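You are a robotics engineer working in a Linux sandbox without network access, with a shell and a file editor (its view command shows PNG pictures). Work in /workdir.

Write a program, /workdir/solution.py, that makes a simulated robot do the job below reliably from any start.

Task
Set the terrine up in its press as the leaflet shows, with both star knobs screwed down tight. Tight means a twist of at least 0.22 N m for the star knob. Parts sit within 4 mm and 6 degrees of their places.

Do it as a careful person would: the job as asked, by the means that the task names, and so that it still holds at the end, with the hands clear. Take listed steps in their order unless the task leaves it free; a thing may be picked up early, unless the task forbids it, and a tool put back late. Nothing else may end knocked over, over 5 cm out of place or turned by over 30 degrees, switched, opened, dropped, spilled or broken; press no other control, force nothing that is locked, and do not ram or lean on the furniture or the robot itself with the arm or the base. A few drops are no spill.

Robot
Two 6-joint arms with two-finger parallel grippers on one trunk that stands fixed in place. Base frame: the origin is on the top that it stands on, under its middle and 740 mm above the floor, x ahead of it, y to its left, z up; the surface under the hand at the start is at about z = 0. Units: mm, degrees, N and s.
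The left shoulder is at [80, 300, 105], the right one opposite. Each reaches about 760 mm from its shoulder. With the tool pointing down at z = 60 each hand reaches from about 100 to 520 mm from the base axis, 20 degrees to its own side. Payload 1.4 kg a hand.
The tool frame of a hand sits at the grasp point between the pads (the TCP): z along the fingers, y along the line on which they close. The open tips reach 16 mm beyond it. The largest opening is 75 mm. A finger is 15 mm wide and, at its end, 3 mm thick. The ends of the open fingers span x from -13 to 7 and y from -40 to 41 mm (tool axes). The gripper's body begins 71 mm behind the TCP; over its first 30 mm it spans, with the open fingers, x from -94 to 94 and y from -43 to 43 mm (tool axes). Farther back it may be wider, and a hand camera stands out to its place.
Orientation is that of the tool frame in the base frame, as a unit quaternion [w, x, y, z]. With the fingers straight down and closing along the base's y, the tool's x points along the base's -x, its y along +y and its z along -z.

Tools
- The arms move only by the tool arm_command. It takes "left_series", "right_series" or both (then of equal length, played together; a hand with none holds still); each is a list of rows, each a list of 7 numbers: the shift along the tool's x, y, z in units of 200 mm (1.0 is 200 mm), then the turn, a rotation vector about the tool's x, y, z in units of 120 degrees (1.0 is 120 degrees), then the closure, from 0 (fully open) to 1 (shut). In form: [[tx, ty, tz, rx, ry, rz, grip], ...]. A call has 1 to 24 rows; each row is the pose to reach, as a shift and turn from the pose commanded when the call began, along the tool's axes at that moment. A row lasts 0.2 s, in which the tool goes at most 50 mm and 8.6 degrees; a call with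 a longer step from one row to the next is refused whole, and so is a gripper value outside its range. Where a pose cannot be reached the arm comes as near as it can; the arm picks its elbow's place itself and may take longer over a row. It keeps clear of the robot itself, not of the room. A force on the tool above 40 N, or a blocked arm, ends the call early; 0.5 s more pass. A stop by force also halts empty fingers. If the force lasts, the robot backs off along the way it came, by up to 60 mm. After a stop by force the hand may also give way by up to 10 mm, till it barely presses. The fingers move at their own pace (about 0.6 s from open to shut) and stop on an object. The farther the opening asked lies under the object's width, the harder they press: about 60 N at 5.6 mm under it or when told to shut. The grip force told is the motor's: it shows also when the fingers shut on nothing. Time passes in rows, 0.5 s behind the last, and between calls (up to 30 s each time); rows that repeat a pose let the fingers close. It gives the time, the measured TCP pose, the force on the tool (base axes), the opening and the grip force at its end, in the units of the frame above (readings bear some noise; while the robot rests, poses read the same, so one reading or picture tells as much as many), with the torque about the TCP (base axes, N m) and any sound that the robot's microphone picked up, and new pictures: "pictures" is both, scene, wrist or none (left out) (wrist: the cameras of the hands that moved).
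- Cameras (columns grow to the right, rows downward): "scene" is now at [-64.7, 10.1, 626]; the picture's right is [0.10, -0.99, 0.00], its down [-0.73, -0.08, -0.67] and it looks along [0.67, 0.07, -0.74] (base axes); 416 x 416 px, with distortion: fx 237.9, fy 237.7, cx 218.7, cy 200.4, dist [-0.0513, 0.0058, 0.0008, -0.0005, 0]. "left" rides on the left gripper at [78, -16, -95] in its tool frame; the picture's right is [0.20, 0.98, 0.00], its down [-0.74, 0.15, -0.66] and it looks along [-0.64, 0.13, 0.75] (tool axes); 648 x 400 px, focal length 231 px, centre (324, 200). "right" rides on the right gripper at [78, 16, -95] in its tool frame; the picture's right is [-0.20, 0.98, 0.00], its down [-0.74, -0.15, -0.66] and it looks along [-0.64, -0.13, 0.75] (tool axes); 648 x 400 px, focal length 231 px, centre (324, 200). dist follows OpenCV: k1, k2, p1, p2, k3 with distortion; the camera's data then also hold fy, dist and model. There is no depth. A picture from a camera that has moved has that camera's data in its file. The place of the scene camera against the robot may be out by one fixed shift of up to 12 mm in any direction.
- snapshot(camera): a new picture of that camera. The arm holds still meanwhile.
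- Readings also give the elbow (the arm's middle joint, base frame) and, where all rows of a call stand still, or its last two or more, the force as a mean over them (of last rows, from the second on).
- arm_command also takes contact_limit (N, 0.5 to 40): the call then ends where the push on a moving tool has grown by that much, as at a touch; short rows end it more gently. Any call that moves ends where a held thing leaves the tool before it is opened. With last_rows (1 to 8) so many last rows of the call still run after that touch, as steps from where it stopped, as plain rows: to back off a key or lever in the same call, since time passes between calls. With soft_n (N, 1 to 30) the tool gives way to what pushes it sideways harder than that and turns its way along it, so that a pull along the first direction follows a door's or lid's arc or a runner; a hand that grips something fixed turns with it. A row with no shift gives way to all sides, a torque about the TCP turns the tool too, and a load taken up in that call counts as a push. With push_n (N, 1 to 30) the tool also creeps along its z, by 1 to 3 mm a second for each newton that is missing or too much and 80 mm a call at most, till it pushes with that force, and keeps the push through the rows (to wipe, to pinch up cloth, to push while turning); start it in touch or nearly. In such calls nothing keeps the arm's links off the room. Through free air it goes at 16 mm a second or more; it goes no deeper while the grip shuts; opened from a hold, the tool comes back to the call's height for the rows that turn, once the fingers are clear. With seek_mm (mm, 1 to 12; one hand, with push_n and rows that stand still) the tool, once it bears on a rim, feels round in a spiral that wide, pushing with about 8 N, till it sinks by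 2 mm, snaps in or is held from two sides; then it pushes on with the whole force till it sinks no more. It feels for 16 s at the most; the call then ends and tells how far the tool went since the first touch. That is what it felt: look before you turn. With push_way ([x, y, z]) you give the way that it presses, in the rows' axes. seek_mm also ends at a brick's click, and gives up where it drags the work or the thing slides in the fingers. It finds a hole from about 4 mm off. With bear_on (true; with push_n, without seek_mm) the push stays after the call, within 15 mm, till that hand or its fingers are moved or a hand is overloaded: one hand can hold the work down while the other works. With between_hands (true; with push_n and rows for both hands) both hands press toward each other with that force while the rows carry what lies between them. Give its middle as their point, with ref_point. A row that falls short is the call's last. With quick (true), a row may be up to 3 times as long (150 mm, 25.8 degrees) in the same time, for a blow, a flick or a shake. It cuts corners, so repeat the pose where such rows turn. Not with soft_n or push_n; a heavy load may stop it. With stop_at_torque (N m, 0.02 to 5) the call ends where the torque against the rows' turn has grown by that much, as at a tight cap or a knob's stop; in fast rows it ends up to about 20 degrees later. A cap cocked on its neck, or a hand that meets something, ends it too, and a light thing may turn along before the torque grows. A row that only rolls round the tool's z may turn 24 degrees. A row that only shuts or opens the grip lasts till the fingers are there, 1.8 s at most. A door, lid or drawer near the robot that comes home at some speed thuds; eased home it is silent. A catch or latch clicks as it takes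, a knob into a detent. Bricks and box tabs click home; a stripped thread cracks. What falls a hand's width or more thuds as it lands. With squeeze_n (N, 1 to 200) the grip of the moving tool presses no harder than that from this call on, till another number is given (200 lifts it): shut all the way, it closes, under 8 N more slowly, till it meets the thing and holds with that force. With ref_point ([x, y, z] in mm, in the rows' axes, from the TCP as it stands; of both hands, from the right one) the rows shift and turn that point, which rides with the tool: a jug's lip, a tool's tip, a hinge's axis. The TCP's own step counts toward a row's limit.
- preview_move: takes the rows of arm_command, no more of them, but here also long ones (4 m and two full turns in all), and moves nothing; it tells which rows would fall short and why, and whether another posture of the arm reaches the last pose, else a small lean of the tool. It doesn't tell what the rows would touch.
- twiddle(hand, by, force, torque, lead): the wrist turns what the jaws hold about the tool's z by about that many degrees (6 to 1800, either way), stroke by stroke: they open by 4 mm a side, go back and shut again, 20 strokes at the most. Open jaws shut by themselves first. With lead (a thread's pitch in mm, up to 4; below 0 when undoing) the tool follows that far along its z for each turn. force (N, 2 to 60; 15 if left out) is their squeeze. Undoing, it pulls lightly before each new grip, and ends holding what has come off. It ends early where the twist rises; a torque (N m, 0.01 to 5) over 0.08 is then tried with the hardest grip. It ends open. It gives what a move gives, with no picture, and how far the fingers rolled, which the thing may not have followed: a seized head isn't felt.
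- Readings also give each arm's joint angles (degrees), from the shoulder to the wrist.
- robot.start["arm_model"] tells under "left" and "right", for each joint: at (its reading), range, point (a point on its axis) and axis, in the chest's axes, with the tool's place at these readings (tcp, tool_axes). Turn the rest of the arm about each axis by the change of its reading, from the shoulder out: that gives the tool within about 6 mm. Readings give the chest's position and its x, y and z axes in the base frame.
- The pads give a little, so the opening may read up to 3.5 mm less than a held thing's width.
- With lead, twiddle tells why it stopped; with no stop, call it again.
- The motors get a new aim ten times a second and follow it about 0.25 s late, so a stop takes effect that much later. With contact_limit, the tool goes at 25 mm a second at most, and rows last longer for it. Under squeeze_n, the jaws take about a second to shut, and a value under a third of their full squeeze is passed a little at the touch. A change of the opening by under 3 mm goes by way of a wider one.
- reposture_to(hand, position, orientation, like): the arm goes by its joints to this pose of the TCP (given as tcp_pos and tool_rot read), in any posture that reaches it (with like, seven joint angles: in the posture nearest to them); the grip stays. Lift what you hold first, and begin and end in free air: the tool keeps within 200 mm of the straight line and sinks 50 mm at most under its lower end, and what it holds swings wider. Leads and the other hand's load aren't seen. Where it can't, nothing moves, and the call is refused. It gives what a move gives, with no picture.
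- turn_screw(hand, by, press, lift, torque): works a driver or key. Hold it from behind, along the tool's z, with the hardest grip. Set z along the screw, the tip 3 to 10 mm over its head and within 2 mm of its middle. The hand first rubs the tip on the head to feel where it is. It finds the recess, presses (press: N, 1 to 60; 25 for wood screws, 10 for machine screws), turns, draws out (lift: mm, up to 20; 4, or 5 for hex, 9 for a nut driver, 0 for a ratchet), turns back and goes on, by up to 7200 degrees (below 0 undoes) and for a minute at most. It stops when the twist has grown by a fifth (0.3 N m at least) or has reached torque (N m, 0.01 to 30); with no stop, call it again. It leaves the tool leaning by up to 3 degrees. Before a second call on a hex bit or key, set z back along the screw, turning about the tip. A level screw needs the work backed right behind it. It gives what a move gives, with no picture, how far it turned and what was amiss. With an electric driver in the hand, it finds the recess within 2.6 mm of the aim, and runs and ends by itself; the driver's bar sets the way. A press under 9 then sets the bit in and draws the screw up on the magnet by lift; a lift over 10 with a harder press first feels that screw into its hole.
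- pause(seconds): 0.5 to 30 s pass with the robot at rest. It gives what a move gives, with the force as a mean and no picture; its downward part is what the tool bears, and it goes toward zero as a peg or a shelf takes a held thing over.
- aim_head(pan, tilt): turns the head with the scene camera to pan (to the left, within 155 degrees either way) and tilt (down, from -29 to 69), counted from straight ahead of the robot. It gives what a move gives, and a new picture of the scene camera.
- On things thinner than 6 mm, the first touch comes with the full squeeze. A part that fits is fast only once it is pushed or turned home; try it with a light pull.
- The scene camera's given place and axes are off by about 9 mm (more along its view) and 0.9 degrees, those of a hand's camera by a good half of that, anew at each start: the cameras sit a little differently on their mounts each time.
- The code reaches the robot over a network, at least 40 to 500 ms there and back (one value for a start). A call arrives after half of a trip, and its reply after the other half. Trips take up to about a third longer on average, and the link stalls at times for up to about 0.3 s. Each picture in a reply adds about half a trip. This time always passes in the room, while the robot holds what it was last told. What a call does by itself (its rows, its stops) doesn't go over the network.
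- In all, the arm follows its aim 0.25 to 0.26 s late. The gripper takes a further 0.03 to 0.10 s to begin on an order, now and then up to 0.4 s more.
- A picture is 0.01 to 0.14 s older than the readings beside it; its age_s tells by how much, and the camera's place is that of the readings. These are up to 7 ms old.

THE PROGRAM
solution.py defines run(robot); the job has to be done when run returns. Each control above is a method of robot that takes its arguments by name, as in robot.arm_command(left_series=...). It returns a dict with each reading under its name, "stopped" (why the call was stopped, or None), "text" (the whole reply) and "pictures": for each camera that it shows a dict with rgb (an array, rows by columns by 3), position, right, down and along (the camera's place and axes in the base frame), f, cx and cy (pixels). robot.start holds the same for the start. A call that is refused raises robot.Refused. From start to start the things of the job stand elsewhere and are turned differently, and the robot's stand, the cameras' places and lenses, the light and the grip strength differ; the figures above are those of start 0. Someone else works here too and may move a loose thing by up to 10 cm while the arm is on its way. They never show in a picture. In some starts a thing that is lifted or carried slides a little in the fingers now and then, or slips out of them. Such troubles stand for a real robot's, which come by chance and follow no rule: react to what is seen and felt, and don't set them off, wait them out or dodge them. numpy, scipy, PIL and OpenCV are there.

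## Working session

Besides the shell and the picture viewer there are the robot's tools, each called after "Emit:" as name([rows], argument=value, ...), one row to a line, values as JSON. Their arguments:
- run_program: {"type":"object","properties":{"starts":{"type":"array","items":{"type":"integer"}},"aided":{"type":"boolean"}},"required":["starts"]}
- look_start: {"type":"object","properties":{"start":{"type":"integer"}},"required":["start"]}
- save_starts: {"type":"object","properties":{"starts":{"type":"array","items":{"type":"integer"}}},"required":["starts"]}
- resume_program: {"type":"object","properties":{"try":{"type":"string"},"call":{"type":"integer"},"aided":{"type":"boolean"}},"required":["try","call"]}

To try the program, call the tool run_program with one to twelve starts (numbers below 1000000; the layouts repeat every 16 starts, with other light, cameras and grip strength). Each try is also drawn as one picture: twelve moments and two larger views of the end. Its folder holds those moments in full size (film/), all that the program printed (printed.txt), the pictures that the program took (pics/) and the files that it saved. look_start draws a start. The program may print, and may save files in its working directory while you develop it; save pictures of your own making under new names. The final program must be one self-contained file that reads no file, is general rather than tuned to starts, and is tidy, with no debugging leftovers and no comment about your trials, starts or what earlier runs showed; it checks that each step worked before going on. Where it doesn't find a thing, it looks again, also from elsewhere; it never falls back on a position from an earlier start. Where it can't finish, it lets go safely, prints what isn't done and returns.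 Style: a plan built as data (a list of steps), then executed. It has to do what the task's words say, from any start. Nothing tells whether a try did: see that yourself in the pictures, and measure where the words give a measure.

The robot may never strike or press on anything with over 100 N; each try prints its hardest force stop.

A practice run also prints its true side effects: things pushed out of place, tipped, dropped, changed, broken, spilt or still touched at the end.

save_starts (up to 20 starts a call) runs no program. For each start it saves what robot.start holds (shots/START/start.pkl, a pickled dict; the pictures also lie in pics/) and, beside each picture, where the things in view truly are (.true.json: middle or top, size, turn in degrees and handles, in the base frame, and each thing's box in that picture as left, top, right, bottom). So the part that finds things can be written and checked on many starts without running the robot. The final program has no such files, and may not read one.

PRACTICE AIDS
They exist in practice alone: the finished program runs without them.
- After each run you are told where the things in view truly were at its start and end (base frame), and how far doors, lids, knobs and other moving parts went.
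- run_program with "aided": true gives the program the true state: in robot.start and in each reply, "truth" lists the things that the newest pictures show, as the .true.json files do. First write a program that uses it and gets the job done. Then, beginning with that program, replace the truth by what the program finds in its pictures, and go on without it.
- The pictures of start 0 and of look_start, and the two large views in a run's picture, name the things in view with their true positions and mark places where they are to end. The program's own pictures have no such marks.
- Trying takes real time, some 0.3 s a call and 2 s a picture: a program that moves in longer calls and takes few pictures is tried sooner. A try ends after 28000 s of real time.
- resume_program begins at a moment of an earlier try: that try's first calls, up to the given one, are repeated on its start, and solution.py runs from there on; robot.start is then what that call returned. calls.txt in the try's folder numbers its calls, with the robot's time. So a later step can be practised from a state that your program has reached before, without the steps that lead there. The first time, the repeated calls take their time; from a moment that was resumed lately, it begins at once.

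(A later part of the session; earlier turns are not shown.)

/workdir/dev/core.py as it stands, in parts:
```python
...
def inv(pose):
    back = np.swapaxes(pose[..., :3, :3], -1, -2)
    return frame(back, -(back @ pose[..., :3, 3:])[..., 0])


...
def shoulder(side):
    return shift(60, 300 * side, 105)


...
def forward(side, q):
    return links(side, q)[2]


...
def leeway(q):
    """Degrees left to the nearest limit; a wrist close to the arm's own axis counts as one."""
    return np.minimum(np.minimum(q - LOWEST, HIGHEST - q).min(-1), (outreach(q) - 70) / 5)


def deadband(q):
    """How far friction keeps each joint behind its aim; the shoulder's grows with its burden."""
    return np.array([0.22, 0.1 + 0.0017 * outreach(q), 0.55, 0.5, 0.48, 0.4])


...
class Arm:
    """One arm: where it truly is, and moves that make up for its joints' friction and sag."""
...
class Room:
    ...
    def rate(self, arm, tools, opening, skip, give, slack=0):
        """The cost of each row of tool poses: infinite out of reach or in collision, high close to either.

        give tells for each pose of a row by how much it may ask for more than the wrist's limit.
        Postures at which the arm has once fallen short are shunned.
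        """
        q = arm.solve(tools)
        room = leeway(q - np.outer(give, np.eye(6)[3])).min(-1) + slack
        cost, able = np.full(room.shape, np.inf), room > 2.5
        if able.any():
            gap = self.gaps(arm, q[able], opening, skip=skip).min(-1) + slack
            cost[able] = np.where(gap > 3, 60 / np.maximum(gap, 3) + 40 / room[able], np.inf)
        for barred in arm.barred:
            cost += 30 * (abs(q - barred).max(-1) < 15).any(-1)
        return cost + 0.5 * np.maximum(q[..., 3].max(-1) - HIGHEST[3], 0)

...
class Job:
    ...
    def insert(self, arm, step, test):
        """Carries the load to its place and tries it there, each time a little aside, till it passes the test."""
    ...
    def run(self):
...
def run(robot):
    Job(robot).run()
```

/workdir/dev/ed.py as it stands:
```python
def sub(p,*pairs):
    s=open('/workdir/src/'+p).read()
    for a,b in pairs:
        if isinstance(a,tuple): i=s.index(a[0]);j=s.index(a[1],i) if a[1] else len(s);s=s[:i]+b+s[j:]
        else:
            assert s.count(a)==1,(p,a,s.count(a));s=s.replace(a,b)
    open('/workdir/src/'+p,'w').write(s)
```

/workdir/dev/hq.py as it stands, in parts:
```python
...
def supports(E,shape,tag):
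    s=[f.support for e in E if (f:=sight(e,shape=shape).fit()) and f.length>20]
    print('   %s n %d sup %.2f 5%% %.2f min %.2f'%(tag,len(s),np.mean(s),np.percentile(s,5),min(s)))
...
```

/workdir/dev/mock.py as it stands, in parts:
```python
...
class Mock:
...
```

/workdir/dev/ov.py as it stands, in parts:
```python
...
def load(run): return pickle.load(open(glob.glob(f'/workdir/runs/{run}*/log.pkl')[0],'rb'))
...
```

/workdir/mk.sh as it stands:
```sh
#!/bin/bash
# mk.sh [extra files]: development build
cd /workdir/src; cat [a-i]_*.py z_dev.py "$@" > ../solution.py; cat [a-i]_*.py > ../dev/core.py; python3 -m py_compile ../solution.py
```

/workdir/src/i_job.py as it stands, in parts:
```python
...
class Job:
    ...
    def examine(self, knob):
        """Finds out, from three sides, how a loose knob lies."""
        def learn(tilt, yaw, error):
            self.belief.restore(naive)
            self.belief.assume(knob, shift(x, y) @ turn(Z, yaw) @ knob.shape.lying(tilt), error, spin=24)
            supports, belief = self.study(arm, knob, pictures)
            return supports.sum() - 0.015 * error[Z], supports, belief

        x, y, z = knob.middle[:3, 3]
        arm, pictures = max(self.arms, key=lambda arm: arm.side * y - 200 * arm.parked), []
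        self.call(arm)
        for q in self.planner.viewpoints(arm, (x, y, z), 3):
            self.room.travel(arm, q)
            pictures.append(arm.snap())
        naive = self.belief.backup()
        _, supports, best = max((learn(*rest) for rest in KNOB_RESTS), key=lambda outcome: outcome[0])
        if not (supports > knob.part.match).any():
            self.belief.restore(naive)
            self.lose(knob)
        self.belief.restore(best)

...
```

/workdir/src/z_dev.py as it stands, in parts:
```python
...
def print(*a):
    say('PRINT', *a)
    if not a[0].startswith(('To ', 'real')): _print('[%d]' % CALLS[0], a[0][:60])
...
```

```bash
cd /workdir; cat src/h_survey.py; cat dev/mockall.sh; cat dev/mock.py | head -120
```

```text
# ---------------------------------------------------------------- finding things

FLAT = np.array([6, 6, 0.1, 0.1, 0.1, 4])
LEANING = np.array([8, 8, 7, 7, 7, 4])  # a part that has fallen may lie on the edge of something,
PROPPED = np.array([10, 10, 4, 5, 5, 13])  # or with one end high up on it,
STREWN = np.array([20, 15, 5, 6, 5, 10])  # or anywhere about its seat on the press
# How a thing shows from above: its tint, its half sizes and the heights between which it is that wide;
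# how far off a patch may put it, how many such patches are tried, its pose when it rests like that,
# what such a find starts behind by, and what it loses each time that a close look does not bear it out.
# The first look of a kind is the usual one; the others are only tried after trouble with such a part.
Look = namedtuple("Look", "tint a b heights error count rest handicap penalty", defaults=(FLAT, 5, np.eye(4), 0, 0.12))


def propped(half_length, angle):
    """The pose of a part of which one end is raised."""
    return shift(z=half_length * abs(np.sin(np.radians(angle)))) @ turn(Y, angle)


def flat_or_leaning(tint, a, b, high):
    rests = [(LEANING, 5, shift(z=10))] + [(PROPPED, 3, propped(a, angle)) for angle in (-20, 20)]
    return [Look(tint, a, b, (0, high))] + [
        Look(tint, a, b, rest[2, 3] + (0, high), error, count, rest, 0.08) for error, count, rest in rests]


LOOKS = {
    "leaflet": [Look(LIGHT, 215, 20, (0,), np.array([15, 15, 3, 0.6, 0.6, 4]), 16)],
    "press": [Look(LIGHT, 135, 58, (0, 10))],
    "tray": flat_or_leaning(LIGHT, 95, 42, 20),
    "mould": flat_or_leaning(ORANGE, 80, 28, 60),
    "plate": flat_or_leaning(LIGHT, 75, 23, 9),
    "bar": flat_or_leaning(LIGHT, 133, 14, 12),
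    "block": [Look(BLUE, 12, 12, (0, 40), penalty=0.3)] + [
        Look(BLUE, 20, 12, (4, 20), FLAT * (1, 1, 1, 1, 1, 4), 3, shift(-20 * s, 0, 12.2) @ turn(Y, 90 * s), 0.45)
        for s in ENDS],
    "knob": [Look(DARK, 19, 19, (11, 24), FLAT * (1, 1, 1, 1, 1, 6))],
}
# How a knob may come to rest when it is dropped: its tilt, its direction and how far these may be out.
KNOB_RESTS = ([(tilt, 0, error) for tilt in (0, 180) for error in (FLAT, LEANING)]
              + [(tilt, yaw, np.array([7, 7, 2, 2, 2, 20])) for tilt in (49, 90) for yaw in range(0, 360, 45)])
Hunch = namedtuple("Hunch", "kind pose error carrier")
Find = namedtuple("Find", "merit pose error carrier eye picture")
SURE, LIKELY = 1.27, 1.1  # merits of a find: how well it fills its stencil plus the share of its edges seen
ASKEW = np.array([0, 0, 3, 3, 3, 0])  # how a part may sit on the press
HUNCH = 0.65  # stands in for the stencil where a thing is looked for at a given place


def stencil(look, yaw):
    """Weights that add up a footprint and take off what lies along its four sides."""
    margin = 9 + look.a / 10
    marks = CELL * np.arange(-(half := int((np.hypot(look.a, look.b) + margin) / CELL) + 1), half + 1)
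    spots = abs(np.stack(np.meshgrid(marks, marks, indexing="ij"), -1) @ turn(Z, yaw)[:2, :2]) - (look.a, look.b)
    within, beyond = ramp(spots, 0, -CELL), ramp(spots, 1, 1 + CELL) * ramp(spots, margin + CELL, margin)
    inside, ends, sides = within.prod(-1), beyond[..., 0] * within[..., 1], within[..., 0] * beyond[..., 1]
    return inside / inside.sum() - ends / ends.sum() / 2 - sides / sides.sum() / 2


def from_above(picture, camera, image, height):
    """An image of the picture's size, redrawn on the map at some height; what is not in view is nan."""
    points = put(inv(camera), MAP + (0, 0, height))
    pixels = picture.project(points)
    return np.where(picture.shows(pixels) & (points[..., 2] > 30), pick(image.astype(np.float32), pixels), np.nan)


def patches(picture, camera, look):
    """How well, and where on the table, patches have the tint and outline of a thing; y points off the camera."""
    tinted = likeness(picture.image, look.tint)
    solid = np.nan_to_num(np.min([from_above(picture, camera, tinted, z) for z in look.heights], 0), nan=0.4)
    yaws = np.arange(0, 180, 5 if look.a > 50 else 15) if look.a > look.b else [0]
    scores = np.array([cv2.filter2D(solid, -1, stencil(look, yaw)) for yaw in yaws])
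    best = scores.max(0) + RANDOM.uniform(0, 1e-4, solid.shape)
    peaks = np.argwhere((best == ndimage.maximum_filter(best, 9)) & (best > 0.3))
    found = []
    for i, j in sorted(peaks, key=lambda cell: -best[tuple(cell)])[:look.count]:
        spot = shift(*MAP[i, j]) @ turn(Z, yaws[scores[:, i, j].argmax()])
        found.append((best[i, j], spot @ turn(Z, 180 * (put(inv(spot), camera[None, :3, 3])[0, 1] > 0))))
    return found


def in_full_view(picture, shape, seen):
    """Whether a picture shows most of a shape, and from above."""
    return inv(seen)[2, 3] > 50 and picture.shows(picture.project(put(seen, shape.corners))).mean() > 0.7


class Finder:
    """Looks for things in views, which are pairs of a camera and its picture."""

    def __init__(self, belief, room):
        self.belief, self.room, self.hunches, self.refuted, self.troubled = belief, room, [], [], set()
        self.leaflets = [Thing(belief, "leaflet") for _ in range(3)]

    @property
    def missing(self):
        return [thing for thing in self.room.things if not thing.found]

    def others(self, thing):
        return [other for other in self.room.things if other.known and other is not thing]

    def taken(self, thing, pose):
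        """Whether a pose would put a thing into the middle of another; on the press only its twin counts."""
        middle = put(pose, np.array([(*thing.shape.prisms[0, :2], max(6, thing.shape.height / 5))]))
        return any(other.shape.distance(put(inv(other.place()), middle))[0] < 4
                   for other in self.others(thing) if pose[2, 3] < 8 or other.kind == thing.kind)

    def doubts(self, thing, pose):
        """How often a close look has not shown such a thing there, standing or lying like that."""
        return sum(kind == thing.kind and norm(other[:3, 3] - pose[:3, 3]) < 25 and tilt_of(inv(other) @ pose) < 45
                   for kind, other in self.refuted)

    def search(self, thing, views):
        """Fits a thing's edges to every patch that looks like it, and to every hunch."""
        looks = LOOKS[thing.kind] if thing.kind in self.troubled else LOOKS[thing.kind][:1]
        for eye, picture in views:
            camera = eye.camera(picture)
            others = [(other.shape, inv(camera) @ other.place()) for other in self.others(thing)]
            guesses = [(score - look.handicap, spot @ look.rest, look.error, None)
                       for look in looks for score, spot in patches(picture, camera, look)]
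            guesses += [(HUNCH, *hunch[1:]) for hunch in self.hunches if hunch.kind == thing.kind]
            for score, pose, error, carrier in guesses:
                within_reach = np.hypot(pose[0, 3] - 60, abs(pose[1, 3]) - 300) < 700
                if (within_reach or not thing.part) and not self.taken(thing, pose):
                    fit = Sighting(picture, thing.shape, inv(camera) @ pose, scatter(pose, error), others).fit()
                    if fit and fit.length > 20:
                        pose = pose @ twist(fit.offset)
                        merit = score + fit.support - looks[0].penalty * self.doubts(thing, pose)
                        if not carrier or in_full_view(picture, thing.shape, inv(camera) @ pose):
                            yield Find(merit, pose, error, carrier, eye, picture)

    def adopt(self, thing, finds, least):
        """Takes the best find as a thing's pose, if it has that much merit, and tells whether it has."""
        finds = [find for find in finds if find.merit > least and not self.taken(thing, find.pose)]
        if finds:
            _, pose, error, carrier, eye, picture = max(finds, key=lambda find: find.merit)
            if thing.kind == "press" and pose[:3, 0] @ thing.pose[:3, 0] < 0:
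                pose = pose @ turn(Z, 180)
            if carrier:
                self.belief.assume(thing, inv(carrier.place()) @ pose, 4 * ON_TABLE + ASKEW, carrier)
            else:
                self.belief.assume(thing, pose, np.maximum(error, (50, 50, 0.1, 0.1, 0.1, 30)))
                forecast = Forecast(self.belief, lambda change: inv(eye.camera(picture, change)) @ thing.place(change))
                forecast.learn(np.zeros(6), np.linalg.inv(thing.scatter((3, 3, 99, 99, 99, 3))))
        return bool(finds)

    def measure(self, thing, views):
        return [self.belief.observe(eye, picture, thing, self.others(thing)) for eye, picture in views]

    def find_leaflets(self, views):
        """Adds the leaflets that stand about to the obstacles, once."""
        finds = list(self.search(self.leaflets[0], views)) if self.leaflets else []
        while self.leaflets:
            leaflet = self.leaflets.pop()
            if self.adopt(leaflet, finds, SURE):
                self.room.things.append(leaflet)

    def suspect(self, kind, seat, entry, press):
        """Starts the hunches afresh: a part may be in its seat or stuck above it, and a broad one may lie across it."""
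        look = LOOKS[kind][0]
        self.hunches = [Hunch(kind, shift(z=height) @ seat, look.error + ASKEW, press) for height in (0, entry)]
        if kind in self.troubled and look.b > 20:
            self.hunches += [Hunch(kind, seat @ propped(look.a, angle), STREWN, press) for angle in range(-30, 31, 10)]

    def review(self, views):
        """Checks the press, and keeps only a hunch of each loose part, since someone may have moved it."""
        for thing in self.room.things:
            if thing.kind == "press" and thing.found:
                seen = self.measure(thing, views)
                if False in seen and True not in seen:
                    thing.forget()
            elif thing.part and thing.found and not thing.carrier:
                error = LOOKS[thing.kind][0].error + ASKEW * (tilt_of(thing.place()) > 1)
                self.hunches.append(Hunch(thing.kind, thing.place(), error, None))
                thing.forget()

    def scan(self, views, least):
        for thing in self.missing:
            if self.adopt(thing, self.search(thing, views), least):
                self.measure(thing, views)

    def foreign(self, picture, camera):
        """The map of what is neither bare table nor a known thing, in one picture."""
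        red, green, blue = np.moveaxis(np.log(cv2.GaussianBlur(picture.image, (0, 0), 0.8) + 0.03), -1, 0)
        bare = (abs(red - green) < 0.1) & (blue - green > -0.25) & (blue - red < 0.13) & (green > -1.1)
        picture = copy(picture)
        picture.covered = picture.covered.copy()
        solids = [(thing.shape, thing.place()) for thing in self.room.things if thing.known]
        for shape, pose in solids + [(POLE, np.eye(4))] + [(ARM_FOOT, shift(60, 300 * s)) for s in ENDS]:
            for corners in shape.corners.reshape(-1, 8, 3):
                picture.cover(put(inv(camera) @ pose, corners), 5)
        return from_above(picture, camera, ~bare, 0)

    def map_clutter(self, views):
        maps = [self.foreign(picture, eye.camera(picture)) for eye, picture in views]
        taken = np.nan_to_num(np.fmin.reduce(maps)) > 0.5
        taken = ndimage.binary_closing(ndimage.binary_opening(taken, iterations=2), iterations=3)
        self.room.note_clutter(ndimage.binary_fill_holes(taken))
cd /workdir/dev; (python3 mock.py 0 1 2 3 4 5 6 7 > /tmp/m1 2>&1 & python3 mock.py 8 9 10 11 12 13 14 15 > /tmp/m2 2>&1; wait; cat /tmp/m1 /tmp/m2 | uniq | cut -c1-330 | head -70)
import os;os.environ['OPENBLAS_NUM_THREADS']='1'
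import core,pickle,time,sys,json,glob,traceback
from core import *
np.set_printoptions(precision=1, suppress=True, linewidth=200)
NAMES = {'terrine press': 'press', 'drip tray': 'tray', 'terrine mould': 'mould', 'pressing plate': 'plate', 'bridge bar': 'bar', 'pusher block': 'block', 'star knob': 'knob'}
class Mock:
    class Refused(Exception): pass
    def __init__(s,i):
        s.start=pickle.load(open(f'/workdir/shots/{i}/start.pkl','rb'));s.o=dict(s.start);s.calls=s.rows=s.turns=0
        s.M={h:frame(Rotation.from_quat(np.roll(s.o[h+'_tool_rot'],-1)).as_matrix(),s.o[h+'_tcp_pos']) for h in SIDES}
    def arm_command(s,**k):
        s.calls+=1
        for h in SIDES:
            if h+'_series' in k:
                R=np.array(k[h+'_series']);s.rows+=len(R);P=s.M[h]@twist(R[:,:6]*np.repeat([200,120],3));d=untwist(inv(np.concatenate([s.M[h][None],P[:-1]]))@P)
                if norm(d[:,:3],axis=1).max()>50 or norm(d[:,3:],axis=1).max()>8.6: raise s.Refused('step')
                s.M[h]=P[-1];arm=[a for a in s.job.arms if a.name==h][0]
                q=arm.q
                for qq in backward(SIDES[h],P): qq=qq-arm.sag(qq);q=np.clip(q,qq-deadband(qq),qq+deadband(qq))
                M=forward(SIDES[h],q);s.o[h+'_tcp_pos']=M[:3,3];s.o[h+'_tool_rot']=np.roll(Rotation.from_matrix(M[:3,:3]).as_quat(),1);s.o[h+'_joint angles']=np.insert(q,2,0)
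                w=75*(1-R[-1,6]);s.o[h+'_gripper_width']=w if w>0 else arm.grasp.grip.width-0.5
                s.turns+=k.get('squeeze_n',200)<50;s.o[h+'_wrist_torque']=[0,0,0.6*(s.turns%4==3)]
        return dict(s.o,stopped=None,text='')
    def aim_head(s,**k): return s.start
    def reposture_to(s,**k): return dict(s.o,stopped=None,text='')
def layout(i):
    th={}
    for f in glob.glob(f'/workdir/shots/{i}/pics/*.true.json'):
        for t in json.load(open(f))['things']: th[(t['name'],tuple(t['centre']))]=t
    return list(th.values())
def survey(s,step):
    for t in layout(s.i):
        if t['name'] in NAMES:
            th = next((x for x in s.things if x.kind == NAMES[t['name']] and not x.found),None)
            if th: s.belief.assume(th, shift(*t['centre'][:2],0)@turn(Z,t['yaw']), ON_TABLE)
    for th in s.things:
        if not th.found: s.belief.assume(th,shift(300,-330,0),ON_TABLE)
    if hasattr(s,'extra'): s.extra()
Job.calibrate=lambda s,arm:s.calibrated.add(arm);Job.survey=survey;Job.look=lambda s,arm,*t,**k:[setattr(x,"support",1) or True for x in t];Arm.see_fingers=lambda s:0
_b=Descent.bites;Descent.bites=lambda s:_b(s) or True
Job.sits_well=lambda s,th,step:(setattr(th,'pose',shift(step.x,0,step.height)@turn(Z,180*round(yaw_of(th.pose)/180))),True)[1]
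_s=Descent.sinks;Descent.sinks=lambda s:_s(s) or True
def wrap(cls, name, after):
    old = getattr(cls, name)
    def new(s, *a, **k):
        r = old(s, *a, **k); after(s, r, *a, **k); return r
    setattr(cls, name, new)
def tilt(c): return round(np.degrees(np.arccos(-c.reach[2,2])))
wrap(Job,'take',lambda s,r,th,c: print(th.kind,c.arm.name[0],'%.0f/%d'%(c.cost,tilt(c)),end=' | '))
wrap(Planner,'turning',lambda s,c,th: print('turn',c.arm and c.arm.name[0],'%.0f/%d'%(c.cost,c.arm and tilt(c)),end=' | '))
wrap(Planner,'relay',lambda s,r,*a: print('relay %.0f'%r[0],end=' '))
if __name__=='__main__':
  for i in map(int,sys.argv[1:]):
    r=Mock(i);j=r.job=Job(r);j.i=i;t=time.time()
    try: j.run()
    except Exception: print(traceback.format_exc()[-700:])
    print('== start',i,'calls',r.calls,'rows',r.rows,'cpu %.0f'%(time.time()-t),flush=True)
```

```bash
cd /workdir; cat > /tmp/e1.py <<'EOF'
import sys; sys.path.insert(0,'/workdir/dev')
from ed import sub
sub('/workdir/src/a_geometry.py',('''def deadband(q):''','''def foot_leeway(q):
    """The like for the hand and the arm's own foot, of which the robot keeps well clear."""
    x, y, z = np.moveaxis((inv(shoulder(1)) @ forward(1, q) @ (-20, 0, -50, 1))[..., :3], -1, 0)
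    return (np.sqrt(x ** 2 + y ** 2 + np.maximum(z - 15, 0) ** 2) - 115) / 1.5


def deadband(q):'''))
sub('/workdir/src/f_room.py',('''        room = leeway(q - np.outer(give, np.eye(6)[3])).min(-1) + slack
''','''        room = np.minimum(leeway(q - np.outer(give, np.eye(6)[3])), foot_leeway(q)).min(-1) + slack
'''))
EOF
cat dev/ed.py; bash dev/mockall.sh > /tmp/before.txt; python3 /tmp/e1.py; ./mk.sh; bash dev/mockall.sh > /tmp/after.txt; diff /tmp/before.txt /tmp/after.txt | cut -c1-300
cat > /tmp/c1.py <<'EOF'
from core import *
import pickle
for s,q,w,aims in pickle.load(open('/workdir/dev/sb3.pkl','rb')):
    print(q.round(), foot_leeway(q).round(1), foot_leeway(np.array(aims)).min().round(1))
G=np.load('/workdir/dev/goodq.npy');print(G.shape); print(np.sort(foot_leeway(G[:,-6:]))[:40].round(1))
EOF
cp /tmp/c1.py dev/c1.py; ./py dev/c1.py
```

```text
def sub(p,*pairs):
    s=open('/workdir/src/'+p).read()
    for a,b in pairs:
        if isinstance(a,tuple): i=s.index(a[0]);j=s.index(a[1],i) if a[1] else len(s);s=s[:i]+b+s[j:]
        else:
            assert s.count(a)==1,(p,a,s.count(a));s=s.replace(a,b)
    open('/workdir/src/'+p,'w').write(s)
32c32
< == start 15 calls 184 rows 1617 cpu 12
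---
> == start 15 calls 184 rows 1617 cpu 11Traceback (most recent call last):
  File "/tmp/e1.py", line 3, in <module>
    sub('/workdir/src/a_geometry.py',('''def deadband(q):''','''def foot_leeway(q):
    ~~~^^^^^^^^^^^^^^^^^^^^^^^^^^^^^^^^^^^^^^^^^^^^^^^^^^^^^^^^^^^^^^^^^^^^^^^^^^^^
        """The like for the hand and the arm's own foot, of which the robot keeps well clear."""
        ^^^^^^^^^^^^^^^^^^^^^^^^^^^^^^^^^^^^^^^^^^^^^^^^^^^^^^^^^^^^^^^^^^^^^^^^^^^^^^^^^^^^^^^^
    ...<3 lines>...
    
    
    def deadband(q):'''))
    ^^^^^^^^^^^^^^^^^^^^^
  File "/workdir/dev/ed.py", line 2, in sub
    s=open('/workdir/src/'+p).read()
      ~~~~^^^^^^^^^^^^^^^^^^^
FileNotFoundError: [Errno 2] No such file or directory: '/workdir/src//workdir/src/a_geometry.py'
Traceback (most recent call last):
  File "/workdir/dev/c1.py", line 4, in <module>
    print(q.round(), foot_leeway(q).round(1), foot_leeway(np.array(aims)).min().round(1))
                     ^^^^^^^^^^^
NameError: name 'foot_leeway' is not defined
```

```bash
cd /workdir; sed -i "s#/workdir/src/##" /tmp/e1.py; python3 /tmp/e1.py; ./mk.sh; bash dev/mockall.sh > /tmp/after.txt; diff /tmp/before.txt /tmp/after.txt | cut -c1-300;  ./py dev/c1.py
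```

```text
10c10
< == start 4 calls 197 rows 1770 cpu 11
---
> == start 4 calls 197 rows 1770 cpu 12
16c16
< == start 7 calls 181 rows 1638 cpu 8
---
> == start 7 calls 183 rows 1640 cpu 9
19,20c19,20
< tray l 14/6 | mould l 9/0 | plate r 18/18 | block l 15/18 | block r 19/12 | bar l 21/12 | knob l 13/18 | turn l 7/18 | knob l 14/18 | turn l 7/18 | The terrine is in its press and both knobs are tight.
< == start 9 calls 183 rows 1665 cpu 9
---
> tray l 14/6 | mould l 9/0 | plate r 18/18 | block l 15/18 | block r 21/18 | bar l 21/12 | knob l 13/18 | turn l 7/18 | knob l 14/18 | turn l 7/18 | The terrine is in its press and both knobs are tight.
> == start 9 calls 184 rows 1709 cpu 9
22c22
< == start 10 calls 183 rows 1563 cpu 11
---
> == start 10 calls 183 rows 1572 cpu 11
24c24
< == start 11 calls 174 rows 1519 cpu 9
---
> == start 11 calls 176 rows 1538 cpu 8
26c26
< == start 12 calls 186 rows 1704 cpu 8
---
> == start 12 calls 185 rows 1702 cpu 9
28c28
< == start 13 calls 185 rows 1586 cpu 11
---
> == start 13 calls 183 rows 1600 cpu 12
31,32c31,32
< tray r 19/24 | relay 24 mould l 14/30 | mould r 13/0 | plate r 13/12 | block r 11/18 | block r 12/12 | bar r 18/12 | knob r 16/18 | turn r 7/18 | knob r 13/18 | turn r 7/18 | The terrine is in its press and both knobs are tight.
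< == start 15 calls 184 rows 1617 cpu 12
---
> tray r 19/24 | relay 24 mould l 14/30 | mould r 14/0 | plate r 13/12 | block r 11/18 | block r 12/12 | bar r 18/12 | knob r 16/18 | turn r 7/18 | knob r 13/18 | turn r 7/18 | The terrine is in its press and both knobs are tight.
> == start 15 calls 184 rows 1614 cpu 12
[ 47. -37. 136.  82. 108.  94.] -0.9 -1.0
[ 46. -37. 138.  79. 108.  92.] 0.7 -0.1
[ 33. -39. 136.  77.  80. -55.] 0.8 -0.4
[118.  -8. 142.  63. 123. -32.] 25.2 25.0
[119.  -8.  75.  83.  90.  -1.] 151.7 25.4
[119.  -5.  69.  87.  90.   0.] 157.5 153.9
[120.  -9.  77.  77.  88.  -0.] 157.9 154.3
[122.  -6.  68.  84.  88.   1.] 164.7 154.3
[122.  -6.  68.  84.  88.   1.] 164.6 151.8
[122.  -6.  68.  84.  88.   1.] 164.6 151.8
[121.  -6.  69.  84.  88.   1.] 163.7 151.8
[ 51.  15. 127.  75.  84.  10.] 26.3 27.2
[ 44. -34. 141.  78. 107. 106.] 0.8 0.3
[ 35. -40. 138.  73.  99.  50.] 0.9 0.6
[ 36. -37. 138.  77. 102.  82.] 1.5 0.6
[ 35. -35. 140.  78.  78. -99.] 0.1 -0.2
[ 34. -39. 136.  76.  80. -55.] 1.6 0.3
(241959, 7)
[-0.1  0.1  0.3  0.4  0.5  0.5  0.5  0.6  0.6  0.6  0.6  0.8  0.8  0.8
  1.   1.   1.2  1.2  1.2  1.2  1.2  1.2  1.3  1.3  1.4  1.4  1.5  1.5
  1.6  1.6  1.6  1.7  1.8  1.8  1.8  1.8  1.8  1.9  2.   2. ]
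```

```bash
cd /workdir; cat > dev/c2.py <<'EOF'
from mock import *
old=Arm.command
mins=[]
def cmd(s,aims,**k):
    mins.append(foot_leeway(np.array(aims)).min()); return old(s,aims,**k)
Arm.command=cmd
import io,contextlib
for i in map(int,sys.argv[1:]):
    mins.clear()
    r=Mock(i);j=r.job=Job(r);j.i=i
    with contextlib.redirect_stdout(io.StringIO()): j.run()
    print(i,np.sort(mins)[:6].round(1),flush=True)
EOF
ls shots | tr '\n' ' '; (./py dev/c2.py 0 1 2 3 4 5 6 7 & ./py dev/c2.py 8 9 10 11 12 13 14 15; wait)
```

```text
0 1 10 11 12 13 14 15 2 3 4 5 6 7 8 9 0 [75.3 75.7 77.8 79.3 79.5 80.9]
8 [57.2 57.3 57.7 58.2 58.3 59.5]
9 [17.3 17.3 18.4 18.8 21.5 26.3]
1 [37.1 37.1 37.9 38.1 40.3 41.9]
2 [100.3 100.5 102.4 103.1 103.1 103.2]
10 [44.1 45.9 46.1 46.2 46.3 46.3]
3 [59.2 59.7 63.3 65.8 66.2 67.4]
11 [55.6 73.9 74.  74.2 74.2 74.4]
12 [19.  19.2 19.4 19.4 19.9 20.6]
4 [50.2 50.4 51.5 52.7 52.9 53.8]
13 [65.  65.2 65.6 66.2 66.3 67.2]
5 [46.  46.  46.7 46.8 48.8 51.6]
14 [41.2 41.2 41.4 42.1 42.6 45.1]
6 [42.2 50.3 50.5 51.9 53.3 53.5]
15 [58.2 58.2 59.8 61.2 61.4 61.7]
7 [72.8 73.  73.5 74.  74.1 74.8]
```

```bash
cd /workdir; cat > /tmp/e2.py <<'EOF'
import sys; sys.path.insert(0,'/workdir/dev')
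from ed import sub
sub('i_job.py',('''            return supports.sum() - 0.015 * error[Z], supports, belief''','''            return supports.sum() - 0.015 * error[Z] - 0.06 * (tilt > 0), supports, belief'''),
('''        """Finds out, from three sides, how a loose knob lies."""''','''        """Finds out, from three sides, how a loose knob lies; in doubt, it stands upright on the table."""'''))
EOF
python3 /tmp/e2.py; sed -n 1,62p src/a_geometry.py; cat src/b_parts.py
```

```text
"""Sets a terrine up in its press: tray, mould, plate, two blocks, bar and two star knobs.

The head camera finds the parts.  The hand cameras measure them against models of their edges, and a
Kalman filter turns these measurements into the places of the parts and the errors of the arms.
Lengths are in mm, angles in degrees, and poses are 4 x 4 matrices in the base frame.
"""
from collections import namedtuple
from contextlib import suppress
from copy import copy, deepcopy
from itertools import product

import cv2
import numpy as np
from scipy import ndimage
from scipy.spatial.transform import Rotation


class Trouble(Exception):
    """An action did not work out; the step may try again."""


# ---------------------------------------------------------------- geometry

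X, Y, Z = 0, 1, 2
norm = np.linalg.norm


def frame(rotation, place):
    pose = np.zeros(np.broadcast_shapes(np.shape(rotation)[:-2], np.shape(place)[:-1]) + (4, 4))
    pose[..., :3, :3], pose[..., :3, 3], pose[..., 3, 3] = rotation, place, 1
    return pose


def shift(x=0, y=0, z=0):
    return frame(np.eye(3), np.stack(np.broadcast_arrays(x, y, z), -1))


def turn(axis, angle):
    pose = np.tile(np.eye(4), np.shape(angle) + (1, 1))
    i, j = (axis + 1) % 3, (axis + 2) % 3
    pose[..., i, i] = pose[..., j, j] = np.cos(np.radians(angle))
    pose[..., j, i] = np.sin(np.radians(angle))
    pose[..., i, j] = -pose[..., j, i]
    return pose


def inv(pose):
    back = np.swapaxes(pose[..., :3, :3], -1, -2)
    return frame(back, -(back @ pose[..., :3, 3:])[..., 0])


def twist(six):
    """The pose that a shift and a rotation vector describe."""
    six = np.asarray(six, float)
    return frame(Rotation.from_rotvec(six[..., 3:], degrees=True).as_matrix(), six[..., :3])


def untwist(pose):
    return np.concatenate([pose[..., :3, 3], Rotation.from_matrix(pose[..., :3, :3]).as_rotvec(degrees=True)], -1)


def put(pose, points):


# ---------------------------------------------------------------- models of the parts

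LIGHT, DARK, BLUE, ORANGE, METAL, COOL = range(6)  # what an edge has on its inner side
ALWAYS, FAR, NEAR = 0, -1, 1  # the side of a part on which an edge shows


def outline(a, b, r, x=0.0, step=2.5):
    """Points round a rounded rectangle of half sizes a, b, counter-clockwise and evenly spaced."""
    angles = np.radians(np.linspace(0, 90, 12) + np.arange(0, 360, 90)[:, None])
    centres = np.array([(1, 1), (-1, 1), (-1, -1), (1, -1)]) * (a - r, b - r) + (x, 0)
    loop = (centres[:, None] + r * np.stack([np.cos(angles), np.sin(angles)], -1)).reshape(-1, 2)
    loop = np.vstack([loop, loop[:1]])
    way = np.r_[0, np.cumsum(norm(np.diff(loop, axis=0), axis=1))]
    marks = np.linspace(0, way[-1], max(16, int(way[-1] / step)), endpoint=False)
    return np.stack([np.interp(marks, way, loop[:, 0]), np.interp(marks, way, loop[:, 1])], -1)


def circle(r, x=0.0):
    return outline(r, r, r, x, 2.0)


def rod(a, b, r, low, high, contrast, x=0.0, y=0.0):
    return outline(a, b, r, x, 0.5) + (0, y), low, high, contrast


def prism(a, b, r, low, high, x=0.0, y=0.0):
    """An upright prism on a rounded rectangle."""
    return x, y, a, b, r, low, high


def walls(a, b, thick, high):
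    return ([prism(a, thick / 2, 1, 0, high, y=s * (b - thick / 2)) for s in (-1, 1)]
            + [prism(thick / 2, b, 1, 0, high, x=s * (a - thick / 2)) for s in (-1, 1)])


class Shape:
    """The solid prisms of a part and the edges that a camera sees of it.

    loops: (points, height, contrast, side), where reversed points bound a hole.
    rods: upright prisms that show their two flanks.
    """

    def __init__(self, prisms, loops, rods=()):
        self.prisms, self.rods = np.array(prisms, float), rods
        self.height = self.prisms[:, 6].max()
        self.half = (abs(self.prisms[:, :2]) + self.prisms[:, 2:4]).max(0)
        loops_in_space = [np.c_[xy, np.full(len(xy), z)] for xy, z, _, _ in loops]
        self.points = np.vstack(loops_in_space)
        self.runs = np.vstack([(np.roll(loop, -1, 0) - np.roll(loop, 1, 0)) / 2 for loop in loops_in_space])
        self.contrasts, self.sides = (np.concatenate([np.full(len(loop[0]), loop[k]) for loop in loops])
                                      for k in (2, 3))
        self.corners = np.array([(x + i * a * k, y + j * b * k, z) for x, y, a, b, r, *heights in prisms
                                 for k in [1 - 0.3 * r / max(a, b)]
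                                 for i in (-1, 1) for j in (-1, 1) for z in heights])

    def edges(self, eye):
        """Points on the edges seen from the eye, the stretch that each stands for, and their contrasts."""
        facing = np.sign((np.cross(self.runs, (0, 0, 1)) * (eye - self.points)).sum(1))
        above = np.where((eye[2] < self.points[:, 2]) & (self.contrasts == DARK), -1, 1)
        shown = (self.sides == ALWAYS) | (self.sides == facing * above)
        found = [(self.points[shown], (self.runs * above[:, None])[shown], self.contrasts[shown])]
        for ring, low, high, contrast in self.rods:
            count = int((high - low) / 2.5)
            heights = low + (high - low) * (np.arange(count) + 0.5) / count
            sight = (ring - eye[:2]) @ (1, 1j)
            bearings = np.angle(sight / sight.mean())
            for s in ENDS if np.ptp(bearings) < 3 else ():
                found.append((np.c_[np.tile(ring[(s * bearings).argmin()], (count, 1)), heights],
                              np.tile((0, 0, s * (high - low) / count), (count, 1)), np.full(count, contrast)))
        points, runs, contrasts = map(np.concatenate, zip(*found))
        outline_only = np.isin(contrasts, (DARK, BLUE))[:, None]
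        shown = ~self.hides(eye, points + (points - eye) * outline_only, -0.7 - 0.09 * self.prisms[:, 4:5])
        return points[shown], runs[shown], contrasts[shown]

    def hides(self, eye, points, grow=0.8):
        """Which points lie behind the part, when it is grown by so much."""
        x, y, a, b, r, low, high = self.prisms.T
        root = np.sqrt(0.5)
        axes = np.array([(1, 0, 0), (0, 1, 0), (root, root, 0), (root, -root, 0), (0, 0, 1)])
        slant = (a + b - 2 * r) * root + r
        half = np.c_[a, b, slant, slant, (high - low) / 2] + grow
        middle = (np.c_[x, y, (low + high) / 2] - eye) @ axes.T
        pace = 1 / ((points - eye) @ axes.T + 1e-9)[:, None]
        enter, leave = middle * pace - half * abs(pace), middle * pace + half * abs(pace)
        return (np.maximum(enter.max(-1), 0) < np.minimum(leave.min(-1), 1)).any(1)

    def distance(self, points):
        x, y, a, b, r, low, high = self.prisms.T
        u, v = abs(points[..., :1] - x) - (a - r), abs(points[..., 1:2] - y) - (b - r)
        flat = np.hypot(np.maximum(u, 0), np.maximum(v, 0)) + np.minimum(np.maximum(u, v), 0) - r
        tall = abs(points[..., 2:] - (low + high) / 2) - (high - low) / 2
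        return (np.hypot(np.maximum(flat, 0), np.maximum(tall, 0)) + np.minimum(np.maximum(flat, tall), 0)).min(-1)

    def lying(self, tilt):
        """The pose in which the part, tilted so far, touches the table with its middle above the origin."""
        pose = turn(Y, tilt) @ shift(z=-self.height / 2)
        return shift(z=-put(pose, np.vstack([self.points, self.corners]))[:, 2].min()) @ pose

    def balls(self):
        """Balls that fill the underside of the part, for when it is carried."""
        r = min(7, self.height / 2)
        spots = [np.linspace(r - half, half - r, 1 + int(np.ceil((half - r) / 10))) for half in self.half]
        return np.array([(x, y, r, r) for x in spots[0] for y in spots[1]])


STUD_X, STUD_TOP, RING_X = 118.1, 133.7, 48.0
ENDS = (-1, 1)
STAR = np.array([(18.9 + 2.37 * np.cos(5 * a)) * np.array([np.cos(a), np.sin(a)])
                 for a in np.radians(np.arange(0, 360, 6))])
LOBES = 14.7 * np.array([(np.cos(a), np.sin(a)) for a in np.radians(np.arange(0, 360, 72))])
CARD, CARD_SLOPE = outline(215, 76.5, 1, step=6), np.sqrt(3)  # a leaflet leans back on its struts

SHAPES = {
    "press": Shape(
        [prism(135, 58, 1, 0, 10)]
        + [prism(r, r, r, low, high, s * STUD_X) for s in ENDS for r, low, high in ((7, 10, 110), (4, 110, STUD_TOP))],
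        [(outline(135, 57.75, 1), 10, METAL, ALWAYS)]
        + [(circle(r, s * STUD_X), z, METAL, FAR) for s in ENDS for r, z in ((7, 110.2), (3.8, STUD_TOP))],
        [rod(r, r, r, low, high, METAL, s * STUD_X)
         for s in ENDS for r, low, high in ((7, 10, 110), (3.8, 110, STUD_TOP))]),
    "tray": Shape(
        [prism(95, 42.5, 8, 0, 3)] + walls(92, 42.5, 2.5, 20)[:2] + walls(95, 39.5, 2.5, 20)[2:],
        [(outline(95, 42.4, 8), 20, LIGHT, ALWAYS), (outline(92.3, 40, 5.8)[::-1], 20.3, LIGHT, ALWAYS)]),
    "mould": Shape(
        [prism(80, 27.7, 5, 0, 45)] + walls(78.5, 27.7, 3.5, 60)[:2] + walls(80, 26, 3.5, 60)[2:],
        [(outline(80, 27.65, 4.9), 60, ORANGE, FAR), (outline(76.95, 24.05, 2)[::-1], 59.3, ORANGE, FAR),
         (outline(79.3, 27, 4.9), 0, ORANGE, NEAR)]),
    "plate": Shape(
        [prism(75.5, 23.5, 2, 0, 9), prism(18, 7, 1.5, 9, 36)]
        + [prism(17.4, 17.4, 17.4, 9, 17.2, s * RING_X) for s in ENDS],
        [(outline(75.2, 23.3, 2), 9, LIGHT, NEAR), (outline(75.2, 23.3, 2), 9, METAL, FAR),
         (outline(75.1, 23.1, 2), 2.6, METAL, NEAR), (outline(17.5, 6.65, 1.5), 35.9, METAL, FAR)]
        + [(ring, 17.3, LIGHT, side) for s in ENDS for ring, side in (
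            (circle(17.35, s * RING_X), ALWAYS), (circle(14.5, s * RING_X)[::-1], FAR),
            (circle(15, s * RING_X)[::-1], NEAR))],
        [rod(75.2, 23.3, 2, 3, 9, METAL), rod(17.5, 6.65, 1.5, 9, 35, METAL)]),
    "block": Shape(
        [prism(12.2, 12.2, 12.2, 0, 40)],
        [(circle(11.7), 39.9, BLUE, FAR), (circle(12.17), 0.6, BLUE, NEAR)], [rod(12.15, 12.15, 12.15, 2, 36, BLUE)]),
    "bar": Shape(
        [prism(133, 14, 5, 0, 12)],
        [(outline(133, 14, 5), 11.9, METAL, ALWAYS)]
        + [(circle(4.25, s * STUD_X)[::-1], 11.7, METAL, ALWAYS) for s in ENDS]),
    "knob": Shape(
        [prism(16, 16, 16, 11, 23.7), prism(11.1, 11.1, 11.1, 0, 11)]
        + [prism(6.5, 6.5, 6.5, 11, 23.7, x, y) for x, y in LOBES],
        [(STAR, 23.7, DARK, FAR), (STAR, 11, DARK, NEAR), (circle(11.1), -0.3, DARK, NEAR),
         (circle(5.25)[::-1], 23.7, LIGHT, ALWAYS)],
        [rod(11.1, 11.1, 11.1, 0, 11, DARK)] + [rod(6.5, 6.5, 6.5, 11, 23.7, DARK, x, y) for x, y in LOBES]),
    "leaflet": Shape(
        [prism(215, (190 - y) / 2, 1, 0, y * CARD_SLOPE, y=(190 + y) / 2 - 20) for y in np.linspace(13, 153, 12)],
        [(CARD + (0, 56.5), (CARD[:, 1] + 76.5) * CARD_SLOPE, LIGHT, ALWAYS)]),
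}


class Fingers:
    """The silhouette of a hand's fingers, to be fitted like a Shape."""

    def __init__(self, side, width):
        points, runs = [], []
        for finger, corners in FINGER_OUTLINES:
            corners = (np.array(corners) + (0, finger * width / 2, 0)) * (1, side, 1)
            for start, end in zip(corners, corners[1:]):
                shares = np.linspace(0.15, 0.85, 2 + int(norm(end - start) / 3))[:, None]
                points.append(start + (end - start) * shares)
                runs.append(np.tile(side * (end - start) / len(shares), (len(shares), 1)))
        self.points, self.runs = np.vstack(points), np.vstack(runs)

    def edges(self, eye):
        return self.points, self.runs, np.full(len(self.points), DARK)


def in_sight(eye, points, solids):
    """Which points none of the solids, each a shape and its pose, hides from the eye."""
    shown = np.ones(len(points), bool)
    for shape, pose in solids:
        shown[shown] = ~shape.hides(put(inv(pose), eye[None])[0], put(inv(pose), points[shown]))
    return shown


class Stack:
    """Solids that rest on each other, to be fitted like one Shape."""

    def __init__(self, solids):
        self.solids = solids

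    def edges(self, eye):
        found = []
        for i, (shape, pose) in enumerate(self.solids):
            points, runs, contrasts = shape.edges(put(inv(pose), eye[None])[0])
            points, runs = put(pose, points), runs @ pose[:3, :3].T
            shown = in_sight(eye, points, self.solids[:i] + self.solids[i + 1:])
            found.append((points[shown], runs[shown], contrasts[shown]))
        return map(np.concatenate, zip(*found))
```

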